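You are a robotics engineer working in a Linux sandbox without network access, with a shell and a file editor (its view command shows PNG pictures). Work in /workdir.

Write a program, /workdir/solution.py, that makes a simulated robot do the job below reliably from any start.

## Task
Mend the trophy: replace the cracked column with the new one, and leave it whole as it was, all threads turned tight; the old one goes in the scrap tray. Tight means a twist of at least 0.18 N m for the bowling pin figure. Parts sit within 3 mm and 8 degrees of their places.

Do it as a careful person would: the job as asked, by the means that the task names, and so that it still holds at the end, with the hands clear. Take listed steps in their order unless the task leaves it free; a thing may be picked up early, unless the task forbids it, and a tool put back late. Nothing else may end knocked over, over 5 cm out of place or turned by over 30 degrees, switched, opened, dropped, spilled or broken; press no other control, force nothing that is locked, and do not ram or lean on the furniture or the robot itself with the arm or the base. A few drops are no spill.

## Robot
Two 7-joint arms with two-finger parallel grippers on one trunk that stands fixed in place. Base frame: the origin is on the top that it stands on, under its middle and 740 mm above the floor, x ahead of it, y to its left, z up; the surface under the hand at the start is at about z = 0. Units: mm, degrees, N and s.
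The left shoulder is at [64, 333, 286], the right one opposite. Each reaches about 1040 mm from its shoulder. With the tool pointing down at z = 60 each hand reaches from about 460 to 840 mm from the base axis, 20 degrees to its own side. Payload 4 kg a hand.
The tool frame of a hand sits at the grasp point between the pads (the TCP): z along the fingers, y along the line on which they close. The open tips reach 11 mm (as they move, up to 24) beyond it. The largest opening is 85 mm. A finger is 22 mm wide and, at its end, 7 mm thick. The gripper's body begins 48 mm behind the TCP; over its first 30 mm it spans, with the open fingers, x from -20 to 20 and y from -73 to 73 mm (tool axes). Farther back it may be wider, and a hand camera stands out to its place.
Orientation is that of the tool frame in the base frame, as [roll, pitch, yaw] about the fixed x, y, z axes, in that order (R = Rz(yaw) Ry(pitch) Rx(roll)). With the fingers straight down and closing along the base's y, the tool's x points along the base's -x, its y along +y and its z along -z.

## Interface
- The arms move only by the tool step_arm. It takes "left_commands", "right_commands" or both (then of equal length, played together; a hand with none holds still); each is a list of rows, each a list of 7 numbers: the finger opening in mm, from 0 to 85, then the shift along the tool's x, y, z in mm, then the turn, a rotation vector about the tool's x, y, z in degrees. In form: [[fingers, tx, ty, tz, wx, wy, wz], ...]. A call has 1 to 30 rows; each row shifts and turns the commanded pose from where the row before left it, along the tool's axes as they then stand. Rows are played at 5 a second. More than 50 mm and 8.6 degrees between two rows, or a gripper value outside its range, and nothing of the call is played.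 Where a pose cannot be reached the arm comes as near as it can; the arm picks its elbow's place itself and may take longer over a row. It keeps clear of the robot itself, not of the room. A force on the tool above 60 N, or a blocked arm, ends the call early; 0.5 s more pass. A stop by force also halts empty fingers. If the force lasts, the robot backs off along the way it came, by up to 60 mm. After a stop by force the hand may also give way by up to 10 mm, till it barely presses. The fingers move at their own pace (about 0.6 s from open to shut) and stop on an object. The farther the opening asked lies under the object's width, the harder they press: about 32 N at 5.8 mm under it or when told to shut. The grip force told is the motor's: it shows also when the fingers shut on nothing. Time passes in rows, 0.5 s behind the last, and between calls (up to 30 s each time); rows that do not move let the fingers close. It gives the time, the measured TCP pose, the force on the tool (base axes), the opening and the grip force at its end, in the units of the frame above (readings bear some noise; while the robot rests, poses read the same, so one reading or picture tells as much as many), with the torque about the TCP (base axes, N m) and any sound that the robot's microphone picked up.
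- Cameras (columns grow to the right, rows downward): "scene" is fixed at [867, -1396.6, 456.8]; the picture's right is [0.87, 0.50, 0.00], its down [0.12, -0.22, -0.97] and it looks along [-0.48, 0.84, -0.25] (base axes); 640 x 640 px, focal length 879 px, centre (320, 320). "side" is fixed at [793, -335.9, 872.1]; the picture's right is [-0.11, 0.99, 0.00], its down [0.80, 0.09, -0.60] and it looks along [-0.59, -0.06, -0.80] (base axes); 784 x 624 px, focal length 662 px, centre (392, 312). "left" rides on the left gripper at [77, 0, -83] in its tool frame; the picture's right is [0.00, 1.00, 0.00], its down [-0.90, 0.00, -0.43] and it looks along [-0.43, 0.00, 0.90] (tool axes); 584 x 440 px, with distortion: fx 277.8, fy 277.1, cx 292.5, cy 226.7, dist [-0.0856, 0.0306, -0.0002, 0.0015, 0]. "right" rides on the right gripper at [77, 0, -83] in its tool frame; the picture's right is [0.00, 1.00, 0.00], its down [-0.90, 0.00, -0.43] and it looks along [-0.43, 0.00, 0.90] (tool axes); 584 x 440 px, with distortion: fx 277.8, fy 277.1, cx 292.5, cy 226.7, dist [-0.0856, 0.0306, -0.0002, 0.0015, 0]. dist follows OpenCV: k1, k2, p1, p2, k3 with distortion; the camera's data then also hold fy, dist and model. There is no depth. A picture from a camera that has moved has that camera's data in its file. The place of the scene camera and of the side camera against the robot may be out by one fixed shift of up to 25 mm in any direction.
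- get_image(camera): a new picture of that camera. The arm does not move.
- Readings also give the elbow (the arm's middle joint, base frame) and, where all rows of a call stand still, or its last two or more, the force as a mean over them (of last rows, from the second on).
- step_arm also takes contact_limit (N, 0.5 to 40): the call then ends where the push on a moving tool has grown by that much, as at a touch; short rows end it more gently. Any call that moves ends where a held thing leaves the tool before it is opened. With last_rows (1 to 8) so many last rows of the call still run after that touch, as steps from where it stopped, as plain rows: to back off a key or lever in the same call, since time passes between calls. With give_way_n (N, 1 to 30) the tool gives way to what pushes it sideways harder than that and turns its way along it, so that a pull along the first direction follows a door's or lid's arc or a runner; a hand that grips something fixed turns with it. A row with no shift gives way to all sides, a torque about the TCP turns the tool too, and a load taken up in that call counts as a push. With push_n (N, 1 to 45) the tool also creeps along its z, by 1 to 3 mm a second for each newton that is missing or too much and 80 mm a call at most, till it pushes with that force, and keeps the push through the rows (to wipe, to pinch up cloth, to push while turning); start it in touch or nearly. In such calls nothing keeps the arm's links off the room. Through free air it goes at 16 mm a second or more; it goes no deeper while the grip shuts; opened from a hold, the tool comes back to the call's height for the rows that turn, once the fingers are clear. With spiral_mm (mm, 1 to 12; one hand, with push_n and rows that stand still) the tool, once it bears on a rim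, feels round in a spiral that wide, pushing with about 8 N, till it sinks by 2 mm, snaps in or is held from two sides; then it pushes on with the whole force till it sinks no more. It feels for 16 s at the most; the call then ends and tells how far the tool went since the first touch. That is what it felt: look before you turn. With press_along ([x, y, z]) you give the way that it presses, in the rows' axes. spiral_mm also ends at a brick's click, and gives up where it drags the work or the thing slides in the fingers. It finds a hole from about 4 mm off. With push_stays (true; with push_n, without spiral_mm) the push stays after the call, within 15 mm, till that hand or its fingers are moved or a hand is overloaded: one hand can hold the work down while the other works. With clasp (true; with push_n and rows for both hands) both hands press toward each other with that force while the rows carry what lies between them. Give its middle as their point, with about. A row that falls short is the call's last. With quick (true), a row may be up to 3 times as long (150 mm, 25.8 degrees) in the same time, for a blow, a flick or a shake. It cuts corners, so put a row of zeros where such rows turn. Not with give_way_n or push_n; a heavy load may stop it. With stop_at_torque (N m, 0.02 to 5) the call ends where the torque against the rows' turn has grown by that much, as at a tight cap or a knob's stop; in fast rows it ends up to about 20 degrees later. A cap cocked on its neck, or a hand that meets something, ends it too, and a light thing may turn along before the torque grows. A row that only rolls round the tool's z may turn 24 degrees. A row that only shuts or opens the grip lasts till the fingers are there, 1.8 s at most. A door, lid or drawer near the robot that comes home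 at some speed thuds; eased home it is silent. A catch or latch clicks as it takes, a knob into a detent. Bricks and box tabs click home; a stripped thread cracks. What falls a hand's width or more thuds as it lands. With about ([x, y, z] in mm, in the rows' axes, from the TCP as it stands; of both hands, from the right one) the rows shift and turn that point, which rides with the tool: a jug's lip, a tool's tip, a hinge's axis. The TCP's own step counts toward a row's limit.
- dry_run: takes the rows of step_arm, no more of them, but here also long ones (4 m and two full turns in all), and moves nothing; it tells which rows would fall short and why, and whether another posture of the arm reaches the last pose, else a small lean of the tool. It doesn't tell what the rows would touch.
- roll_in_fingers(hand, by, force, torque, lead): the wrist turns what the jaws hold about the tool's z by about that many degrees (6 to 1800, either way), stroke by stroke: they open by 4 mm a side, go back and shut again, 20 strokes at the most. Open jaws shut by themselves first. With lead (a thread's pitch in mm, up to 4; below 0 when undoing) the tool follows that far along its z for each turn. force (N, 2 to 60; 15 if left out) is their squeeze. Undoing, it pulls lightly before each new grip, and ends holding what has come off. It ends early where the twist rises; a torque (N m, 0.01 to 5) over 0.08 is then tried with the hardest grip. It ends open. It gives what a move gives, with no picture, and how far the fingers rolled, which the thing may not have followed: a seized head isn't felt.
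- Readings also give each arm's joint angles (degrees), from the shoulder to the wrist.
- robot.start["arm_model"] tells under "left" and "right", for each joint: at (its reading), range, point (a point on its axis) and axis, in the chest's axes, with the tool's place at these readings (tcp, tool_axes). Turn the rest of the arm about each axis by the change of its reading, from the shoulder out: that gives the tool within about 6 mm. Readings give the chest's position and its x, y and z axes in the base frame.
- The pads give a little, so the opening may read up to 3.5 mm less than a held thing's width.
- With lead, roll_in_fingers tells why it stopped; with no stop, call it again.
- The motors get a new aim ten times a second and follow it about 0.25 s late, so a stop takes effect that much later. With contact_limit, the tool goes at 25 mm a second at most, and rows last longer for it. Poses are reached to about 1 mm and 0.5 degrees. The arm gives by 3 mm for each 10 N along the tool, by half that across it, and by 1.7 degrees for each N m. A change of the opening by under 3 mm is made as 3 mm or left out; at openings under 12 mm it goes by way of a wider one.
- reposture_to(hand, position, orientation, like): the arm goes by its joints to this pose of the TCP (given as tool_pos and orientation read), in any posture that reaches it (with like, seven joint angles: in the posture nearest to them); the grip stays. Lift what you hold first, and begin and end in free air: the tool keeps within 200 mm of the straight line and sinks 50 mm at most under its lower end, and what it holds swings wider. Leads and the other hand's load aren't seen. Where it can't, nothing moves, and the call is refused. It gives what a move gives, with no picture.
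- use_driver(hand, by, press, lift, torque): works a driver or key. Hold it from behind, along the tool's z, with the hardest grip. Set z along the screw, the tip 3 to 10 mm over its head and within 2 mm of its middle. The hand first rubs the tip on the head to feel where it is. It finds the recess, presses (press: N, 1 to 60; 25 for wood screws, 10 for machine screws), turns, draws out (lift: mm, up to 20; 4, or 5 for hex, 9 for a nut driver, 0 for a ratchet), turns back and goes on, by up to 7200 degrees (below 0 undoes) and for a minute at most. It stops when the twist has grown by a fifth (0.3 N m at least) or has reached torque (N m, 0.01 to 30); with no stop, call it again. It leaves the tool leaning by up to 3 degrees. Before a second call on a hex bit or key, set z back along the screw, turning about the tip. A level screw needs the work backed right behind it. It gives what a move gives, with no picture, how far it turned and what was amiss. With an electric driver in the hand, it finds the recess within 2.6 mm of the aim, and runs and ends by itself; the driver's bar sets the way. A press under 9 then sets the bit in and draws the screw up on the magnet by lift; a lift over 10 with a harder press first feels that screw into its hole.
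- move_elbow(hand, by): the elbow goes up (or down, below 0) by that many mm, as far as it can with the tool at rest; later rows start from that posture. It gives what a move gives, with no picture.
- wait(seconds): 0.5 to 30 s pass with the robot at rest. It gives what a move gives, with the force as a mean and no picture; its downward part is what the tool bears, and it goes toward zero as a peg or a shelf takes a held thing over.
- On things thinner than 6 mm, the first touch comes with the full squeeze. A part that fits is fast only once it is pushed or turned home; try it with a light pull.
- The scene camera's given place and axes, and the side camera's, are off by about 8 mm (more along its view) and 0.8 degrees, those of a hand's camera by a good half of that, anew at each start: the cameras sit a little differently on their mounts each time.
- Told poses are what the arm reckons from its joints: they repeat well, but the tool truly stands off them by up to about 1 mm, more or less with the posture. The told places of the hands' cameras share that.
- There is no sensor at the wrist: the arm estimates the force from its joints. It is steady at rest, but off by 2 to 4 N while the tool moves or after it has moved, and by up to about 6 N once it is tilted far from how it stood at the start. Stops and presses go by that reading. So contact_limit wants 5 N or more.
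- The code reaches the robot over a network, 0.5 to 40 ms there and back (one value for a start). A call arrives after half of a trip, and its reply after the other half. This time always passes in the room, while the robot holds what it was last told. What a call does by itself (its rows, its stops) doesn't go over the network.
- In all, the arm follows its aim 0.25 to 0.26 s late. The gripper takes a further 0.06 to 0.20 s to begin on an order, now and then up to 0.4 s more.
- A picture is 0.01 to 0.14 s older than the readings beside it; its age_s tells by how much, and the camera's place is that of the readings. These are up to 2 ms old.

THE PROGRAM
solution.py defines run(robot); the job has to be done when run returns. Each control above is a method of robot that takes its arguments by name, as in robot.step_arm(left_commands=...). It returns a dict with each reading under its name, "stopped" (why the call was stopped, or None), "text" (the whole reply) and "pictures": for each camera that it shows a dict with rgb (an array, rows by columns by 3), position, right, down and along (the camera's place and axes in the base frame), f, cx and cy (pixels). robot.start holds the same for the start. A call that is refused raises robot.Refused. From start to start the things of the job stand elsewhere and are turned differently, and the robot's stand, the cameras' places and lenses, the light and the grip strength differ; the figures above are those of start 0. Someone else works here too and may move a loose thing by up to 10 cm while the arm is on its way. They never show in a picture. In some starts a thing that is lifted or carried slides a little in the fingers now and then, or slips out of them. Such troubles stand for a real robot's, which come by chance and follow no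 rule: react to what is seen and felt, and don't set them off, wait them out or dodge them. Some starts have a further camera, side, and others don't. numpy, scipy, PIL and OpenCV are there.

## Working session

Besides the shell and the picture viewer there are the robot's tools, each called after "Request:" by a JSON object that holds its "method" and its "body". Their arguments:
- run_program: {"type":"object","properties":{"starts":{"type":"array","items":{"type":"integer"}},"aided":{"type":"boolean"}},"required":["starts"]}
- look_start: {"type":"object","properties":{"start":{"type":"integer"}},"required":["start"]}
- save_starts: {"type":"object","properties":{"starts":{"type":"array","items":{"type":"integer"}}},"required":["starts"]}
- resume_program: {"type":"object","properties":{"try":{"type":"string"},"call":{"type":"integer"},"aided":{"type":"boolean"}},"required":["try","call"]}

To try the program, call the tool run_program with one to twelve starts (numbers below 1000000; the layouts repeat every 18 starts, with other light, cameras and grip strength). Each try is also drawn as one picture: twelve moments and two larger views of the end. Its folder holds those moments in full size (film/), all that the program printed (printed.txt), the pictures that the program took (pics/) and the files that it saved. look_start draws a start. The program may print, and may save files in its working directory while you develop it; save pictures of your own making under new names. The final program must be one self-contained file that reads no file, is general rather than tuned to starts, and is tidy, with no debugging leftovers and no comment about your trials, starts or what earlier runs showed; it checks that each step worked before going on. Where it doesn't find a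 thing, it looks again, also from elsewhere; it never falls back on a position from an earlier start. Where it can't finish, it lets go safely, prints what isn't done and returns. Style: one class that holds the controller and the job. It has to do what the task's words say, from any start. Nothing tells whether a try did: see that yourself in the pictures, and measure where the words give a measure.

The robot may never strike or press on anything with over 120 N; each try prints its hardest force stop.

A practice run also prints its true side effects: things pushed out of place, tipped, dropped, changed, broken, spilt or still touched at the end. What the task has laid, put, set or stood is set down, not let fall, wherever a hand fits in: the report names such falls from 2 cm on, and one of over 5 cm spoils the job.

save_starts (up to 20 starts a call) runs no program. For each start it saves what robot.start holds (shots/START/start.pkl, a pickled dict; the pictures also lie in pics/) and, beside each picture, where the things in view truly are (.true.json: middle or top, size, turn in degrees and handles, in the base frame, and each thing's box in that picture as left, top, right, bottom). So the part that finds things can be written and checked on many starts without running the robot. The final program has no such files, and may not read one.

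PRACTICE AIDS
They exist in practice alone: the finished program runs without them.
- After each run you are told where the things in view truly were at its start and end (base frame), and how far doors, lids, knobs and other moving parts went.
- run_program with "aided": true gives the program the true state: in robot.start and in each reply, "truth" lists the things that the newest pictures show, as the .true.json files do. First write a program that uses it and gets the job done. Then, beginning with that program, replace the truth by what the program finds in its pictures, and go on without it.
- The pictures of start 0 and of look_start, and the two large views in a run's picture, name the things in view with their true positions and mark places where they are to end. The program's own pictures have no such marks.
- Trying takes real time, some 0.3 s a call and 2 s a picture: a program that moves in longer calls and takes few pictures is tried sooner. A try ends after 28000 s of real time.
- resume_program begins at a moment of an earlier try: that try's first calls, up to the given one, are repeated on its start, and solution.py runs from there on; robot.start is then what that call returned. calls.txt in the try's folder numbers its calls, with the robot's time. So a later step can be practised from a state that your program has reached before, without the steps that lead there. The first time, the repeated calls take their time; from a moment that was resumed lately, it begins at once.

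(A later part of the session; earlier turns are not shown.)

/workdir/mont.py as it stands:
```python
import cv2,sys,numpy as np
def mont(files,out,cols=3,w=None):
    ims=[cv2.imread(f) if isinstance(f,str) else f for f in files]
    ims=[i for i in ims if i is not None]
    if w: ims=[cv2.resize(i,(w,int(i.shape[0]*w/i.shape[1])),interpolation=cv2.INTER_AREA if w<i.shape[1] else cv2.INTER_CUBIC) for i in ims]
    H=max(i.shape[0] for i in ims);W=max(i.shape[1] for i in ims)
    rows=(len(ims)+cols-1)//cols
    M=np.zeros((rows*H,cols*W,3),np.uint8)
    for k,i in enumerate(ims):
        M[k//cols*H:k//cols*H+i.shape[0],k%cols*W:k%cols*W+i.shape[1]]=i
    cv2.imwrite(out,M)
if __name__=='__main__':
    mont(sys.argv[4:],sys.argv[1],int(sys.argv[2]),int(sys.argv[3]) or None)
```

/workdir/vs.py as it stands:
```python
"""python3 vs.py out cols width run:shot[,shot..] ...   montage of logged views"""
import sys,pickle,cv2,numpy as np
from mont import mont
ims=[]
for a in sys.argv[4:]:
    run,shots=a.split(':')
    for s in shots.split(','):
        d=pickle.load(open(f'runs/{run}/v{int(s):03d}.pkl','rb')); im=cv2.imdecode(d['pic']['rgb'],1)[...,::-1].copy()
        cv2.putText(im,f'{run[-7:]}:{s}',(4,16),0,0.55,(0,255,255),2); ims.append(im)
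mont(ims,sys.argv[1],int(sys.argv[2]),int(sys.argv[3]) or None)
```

View /tmp/a.png

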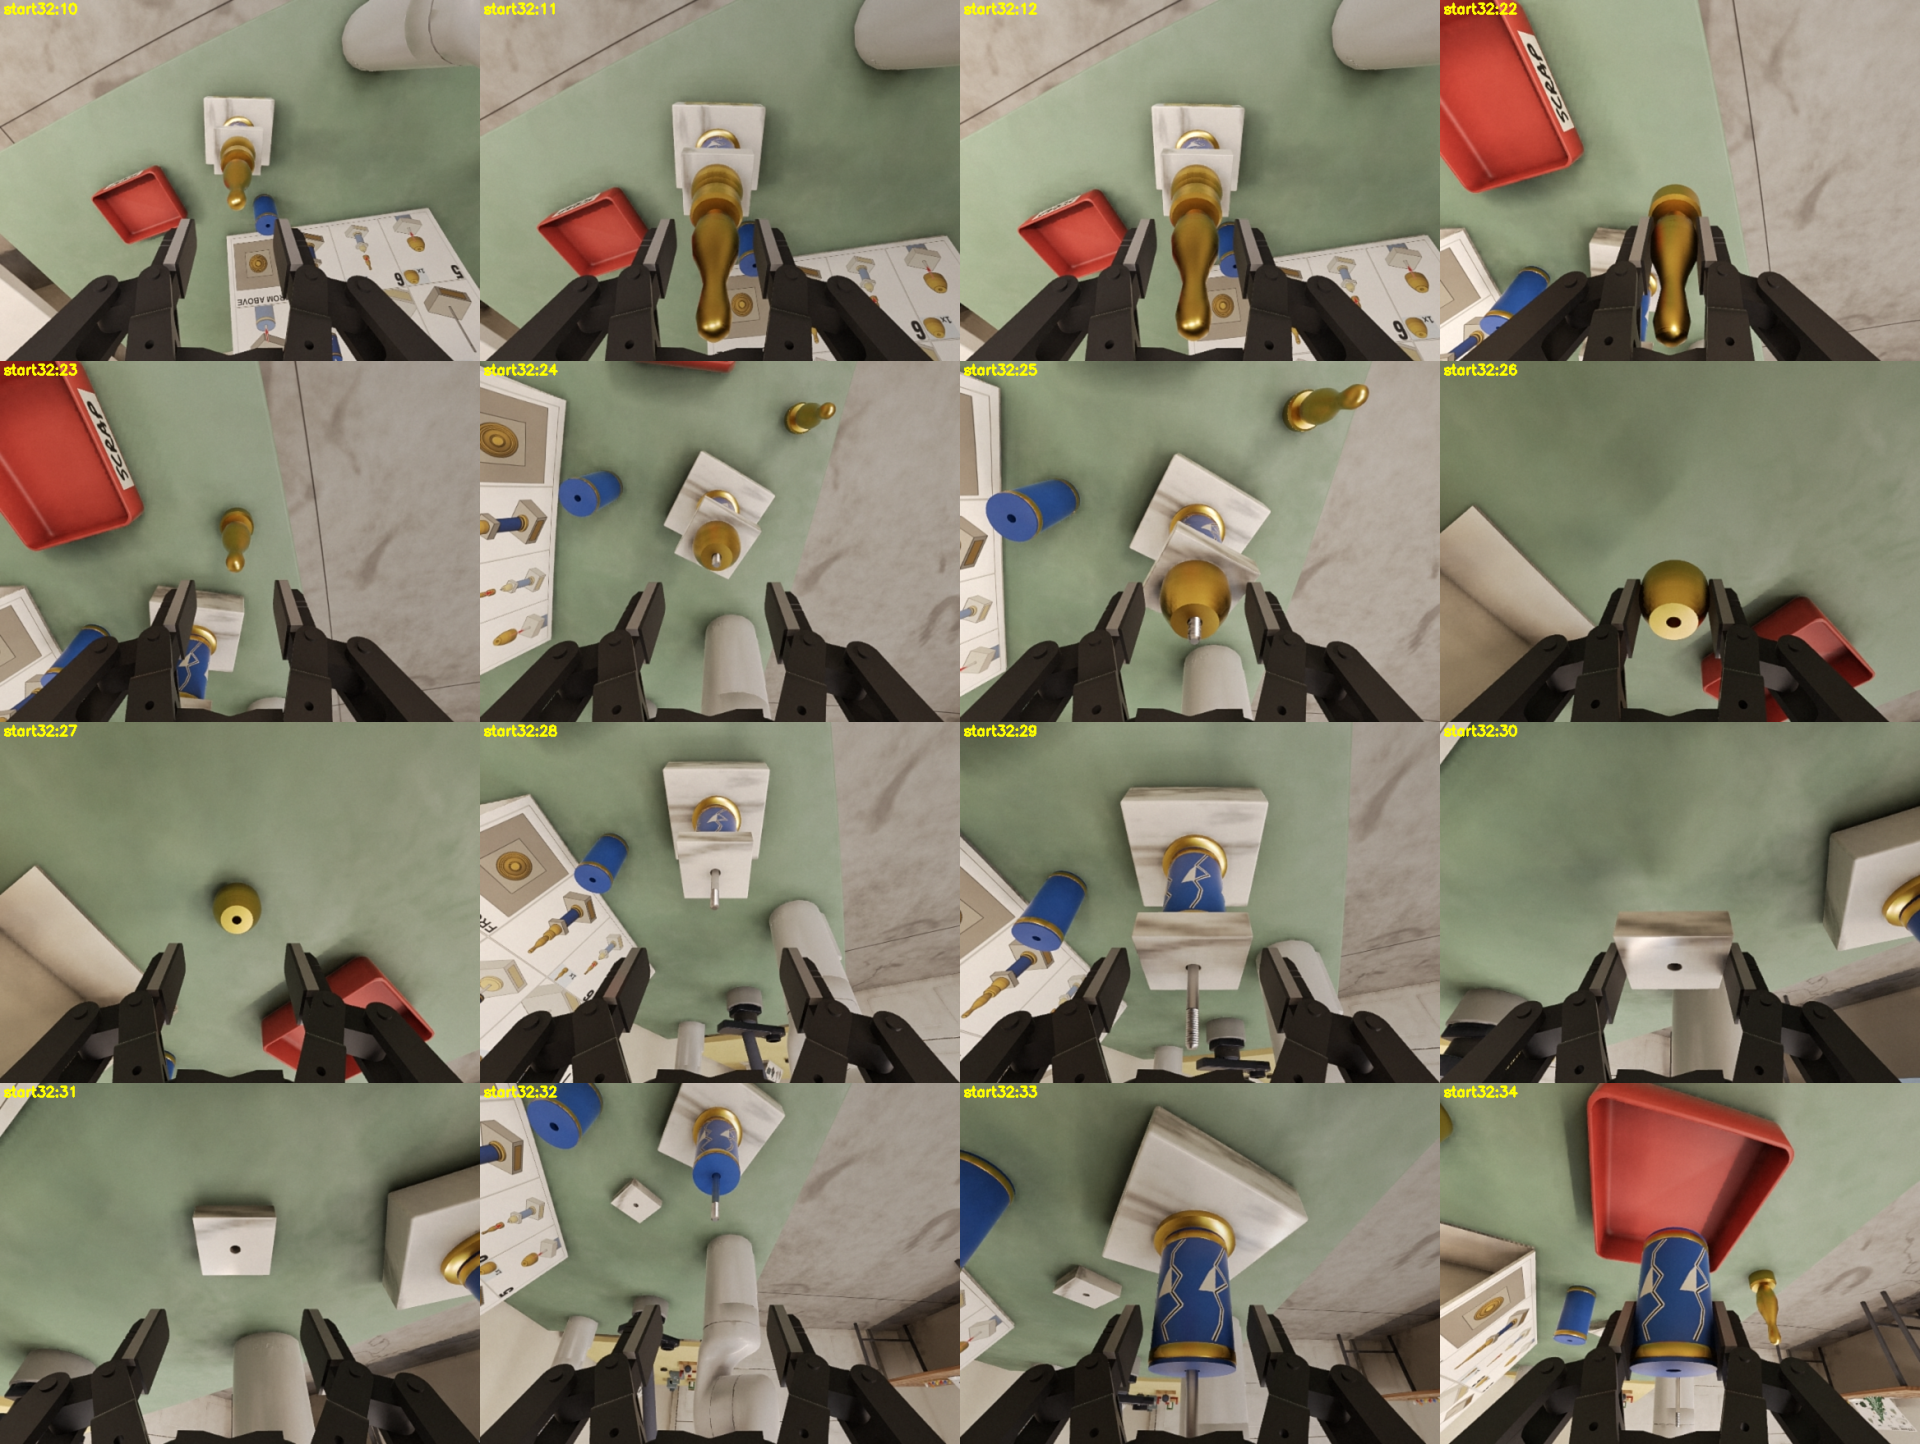

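```bash
cd /workdir; python3 vs.py /tmp/a.png 4 480 016_start32:36,37,38,39,41,42,43,44,46,47,48,49,51,52,53,54
```

```text
(no output)
```

View /tmp/a.png

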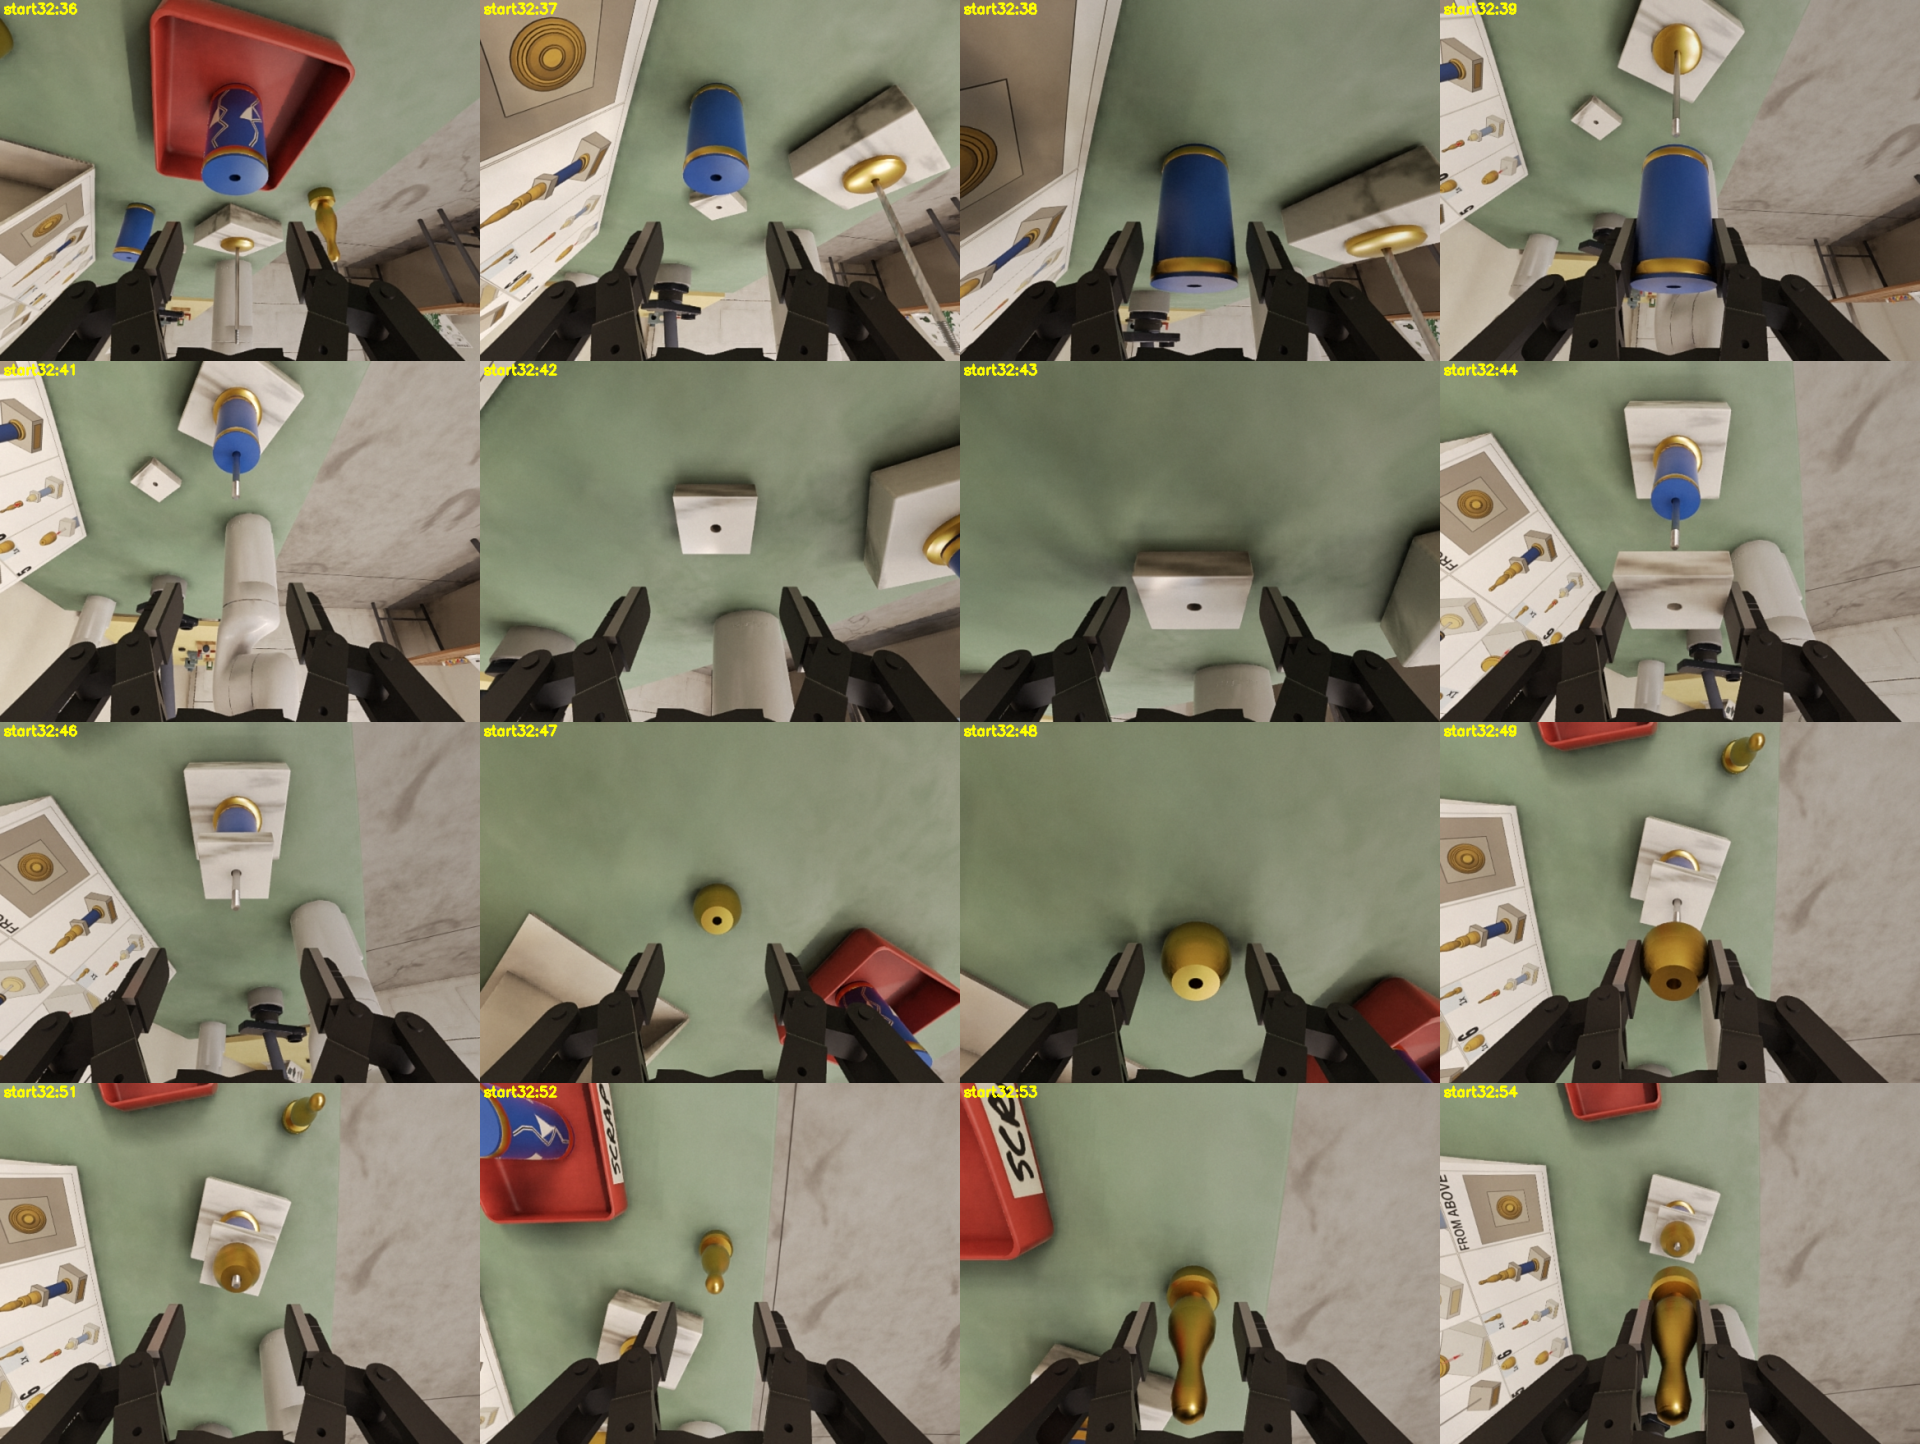

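```bash
cd /workdir; python3 - <<'EOF'
import pickle,glob,numpy as np,cv2,json
d=pickle.load(open('runs/016_start32/v022.pkl','rb'))
print({k:v for k,v in d['pic'].items() if k!='rgb'})
print(d['truth'])
for s in (30,31,32,33,34,35,36,37,38,39,41,42):
    st=pickle.load(open(f'runs/016_start{s}/start.pkl','rb')); d=pickle.load(open(f'runs/016_start{s}/v006.pkl','rb'))
    L=d['known'].get('leaflet')
    print(s, list(st['pictures']), np.round(st['pictures']['scene']['position']), np.round(st['pictures']['scene']['along'],2), None if L is None else (L[:2,3], np.round(L[:2,1],2)), round(d['pic']['f']), d['pic']['dist'])
EOF
python3 - <<'EOF'
import pickle,cv2,numpy as np
from mont import mont
def crop(run,s,x0,y0,x1,y1,k=5):
    d=pickle.load(open(f'/workdir/runs/{run}/v{s:03d}.pkl','rb')); im=cv2.imdecode(d['pic']['rgb'],1)[...,::-1]
    return cv2.resize(im[y0:y1,x0:x1],None,fx=k,fy=k,interpolation=cv2.INTER_CUBIC)
ims=[crop('016_start32',34,340,210,460,340),crop('016_start32',38,225,165,345,295),crop('016_start32',38,225,250,345,380),crop('016_start32',48,225,225,345,355),crop('016_start32',53,225,210,345,340),crop('016_start32',37,400,150,520,280)]
cv2.imwrite('/tmp/a.png',np.vstack([np.hstack(ims[:3]),np.hstack(ims[3:])]))
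EOF
```

```text
{'position': array([ 328.9, -673.9,  222. ]), 'right': array([-0.8656, -0.5006,  0.0061]), 'down': array([-0.4502,  0.7837,  0.428 ]), 'along': array([-0.2191,  0.3677, -0.9038]), 'f': 277.8, 'cx': 292.5, 'cy': 226.7, 'fy': 277.1, 'dist': array([-0.0856,  0.0306, -0.0002,  0.0015,  0.    ]), 'model': 'radial', 'age_s': 0.09}
[{'name': 'trophy base', 'centre': [265.0, -463.0, 86.0], 'size': [105.0, 105.0, 172.0], 'yaw': -68.0, 'tilt': 0, 'foot_top_z': [0.0, 173.0]}, {'name': 'column ring', 'centre': [265.0, -463.0, 38.0], 'size': [54.0, 54.0, 8.0], 'yaw': -68.0, 'tilt': 0, 'foot_top_z': [34.0, 42.0]}, {'name': 'column', 'centre': [380.0, -361.0, 38.0], 'size': [42.0, 42.0, 75.0], 'yaw': 60.0, 'tilt': 0, 'foot_top_z': [0.0, 75.0]}, {'name': 'marble tier', 'centre': [265.0, -463.0, 125.0], 'size': [56.0, 56.0, 16.0], 'yaw': -68.0, 'tilt': 0, 'foot_top_z': [117.0, 133.0]}, {'name': 'trophy riser', 'centre': [265.0, -463.0, 147.0], 'size': [40.0, 40.0, 28.0], 'yaw': -68.0, 'tilt': 0, 'foot_top_z': [133.0, 161.0]}, {'name': 'bowling pin figure', 'centre': [291.0, -609.0, 136.0], 'size': [34.0, 34.0, 92.0], 'yaw': -109.0, 'tilt': 0, 'foot_top_z': [90.0, 182.0]}, {'name': 'cracked column', 'centre': [265.0, -463.0, 79.0], 'size': [42.0, 42.0, 75.0], 'yaw': -68.0, 'tilt': 0, 'foot_top_z': [42.0, 117.0]}, {'name': 'scrap tray', 'top': [467.0, -580.0, 4.0], 'size': [128.0, 108.0], 'yaw': -45.0}, {'name': 'scrap tray', 'centre': [467.0, -580.0, 18.0], 'size': [140.0, 120.0, 35.0], 'yaw': -45.0, 'tilt': 0, 'foot_top_z': [0.0, 35.0]}]
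30 ['scene', 'right', 'left', 'side'] [ 779. -691.  517.] [-0.68  0.6  -0.42] None 278 [-0.0856  0.0306 -0.0002  0.0015  0.    ]
31 ['scene', 'right', 'left', 'side'] [ -54. 1665.  848.] [ 0.1  -0.91 -0.4 ] (array([449., 217.]), array([ 0.95, -0.33])) 278 [-0.0856  0.0306 -0.0002  0.0015  0.    ]
32 ['scene', 'right', 'left', 'side'] [  349. -1561.   484.] [-0.06  0.96 -0.26] (array([ 453., -171.]), array([0.86, 0.52])) 278 [-0.0856  0.0306 -0.0002  0.0015  0.    ]
33 ['scene', 'right', 'left', 'side'] [  218. -1136.   404.] [ 0.08  0.96 -0.27] (array([455., -88.]), array([0.87, 0.5 ])) 278 [-0.0856  0.0306 -0.0002  0.0015  0.    ]
34 ['scene', 'right', 'left', 'side'] [ 450. -624.  487.] [-0.36  0.84 -0.4 ] (array([454., 209.]), array([0.98, 0.19])) 278 [-0.0856  0.0306 -0.0002  0.0015  0.    ]
35 ['scene', 'right', 'left', 'side'] [ 528. -634.  481.] [-0.39  0.83 -0.4 ] (array([467., 252.]), array([1.  , 0.09])) 278 [-0.0856  0.0306 -0.0002  0.0015  0.    ]
36 ['scene', 'right', 'left', 'side'] [  593. -1510.   449.] [-0.26  0.93 -0.24] (array([434., -50.]), array([0.57, 0.82])) 278 [-0.0856  0.0306 -0.0002  0.0015  0.    ]
37 ['scene', 'right', 'left', 'side'] [  660. -1005.   542.] [-0.48  0.73 -0.49] (array([ 430., -141.]), array([0.6, 0.8])) 278 [-0.0856  0.0306 -0.0002  0.0015  0.    ]
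38 ['scene', 'right', 'left', 'side'] [  409. -1092.   438.] [-0.22  0.92 -0.34] (array([ 357., -131.]), array([0.8, 0.6])) 278 [-0.0856  0.0306 -0.0002  0.0015  0.    ]
39 ['scene', 'right', 'left', 'side'] [  982. -1215.   626.] [-0.56  0.74 -0.38] (array([345., -13.]), array([0.47, 0.88])) 278 [-0.0856  0.0306 -0.0002  0.0015  0.    ]
41 ['scene', 'right', 'left', 'side'] [  562. -1109.   488.] [-0.35  0.84 -0.41] (array([ 382., -126.]), array([0.68, 0.73])) 278 [-0.0856  0.0306 -0.0002  0.0015  0.    ]
42 ['scene', 'right', 'left', 'side'] [760. 990. 522.] [-0.47 -0.84 -0.28] None 278 [-0.0856  0.0306 -0.0002  0.0015  0.    ]
```

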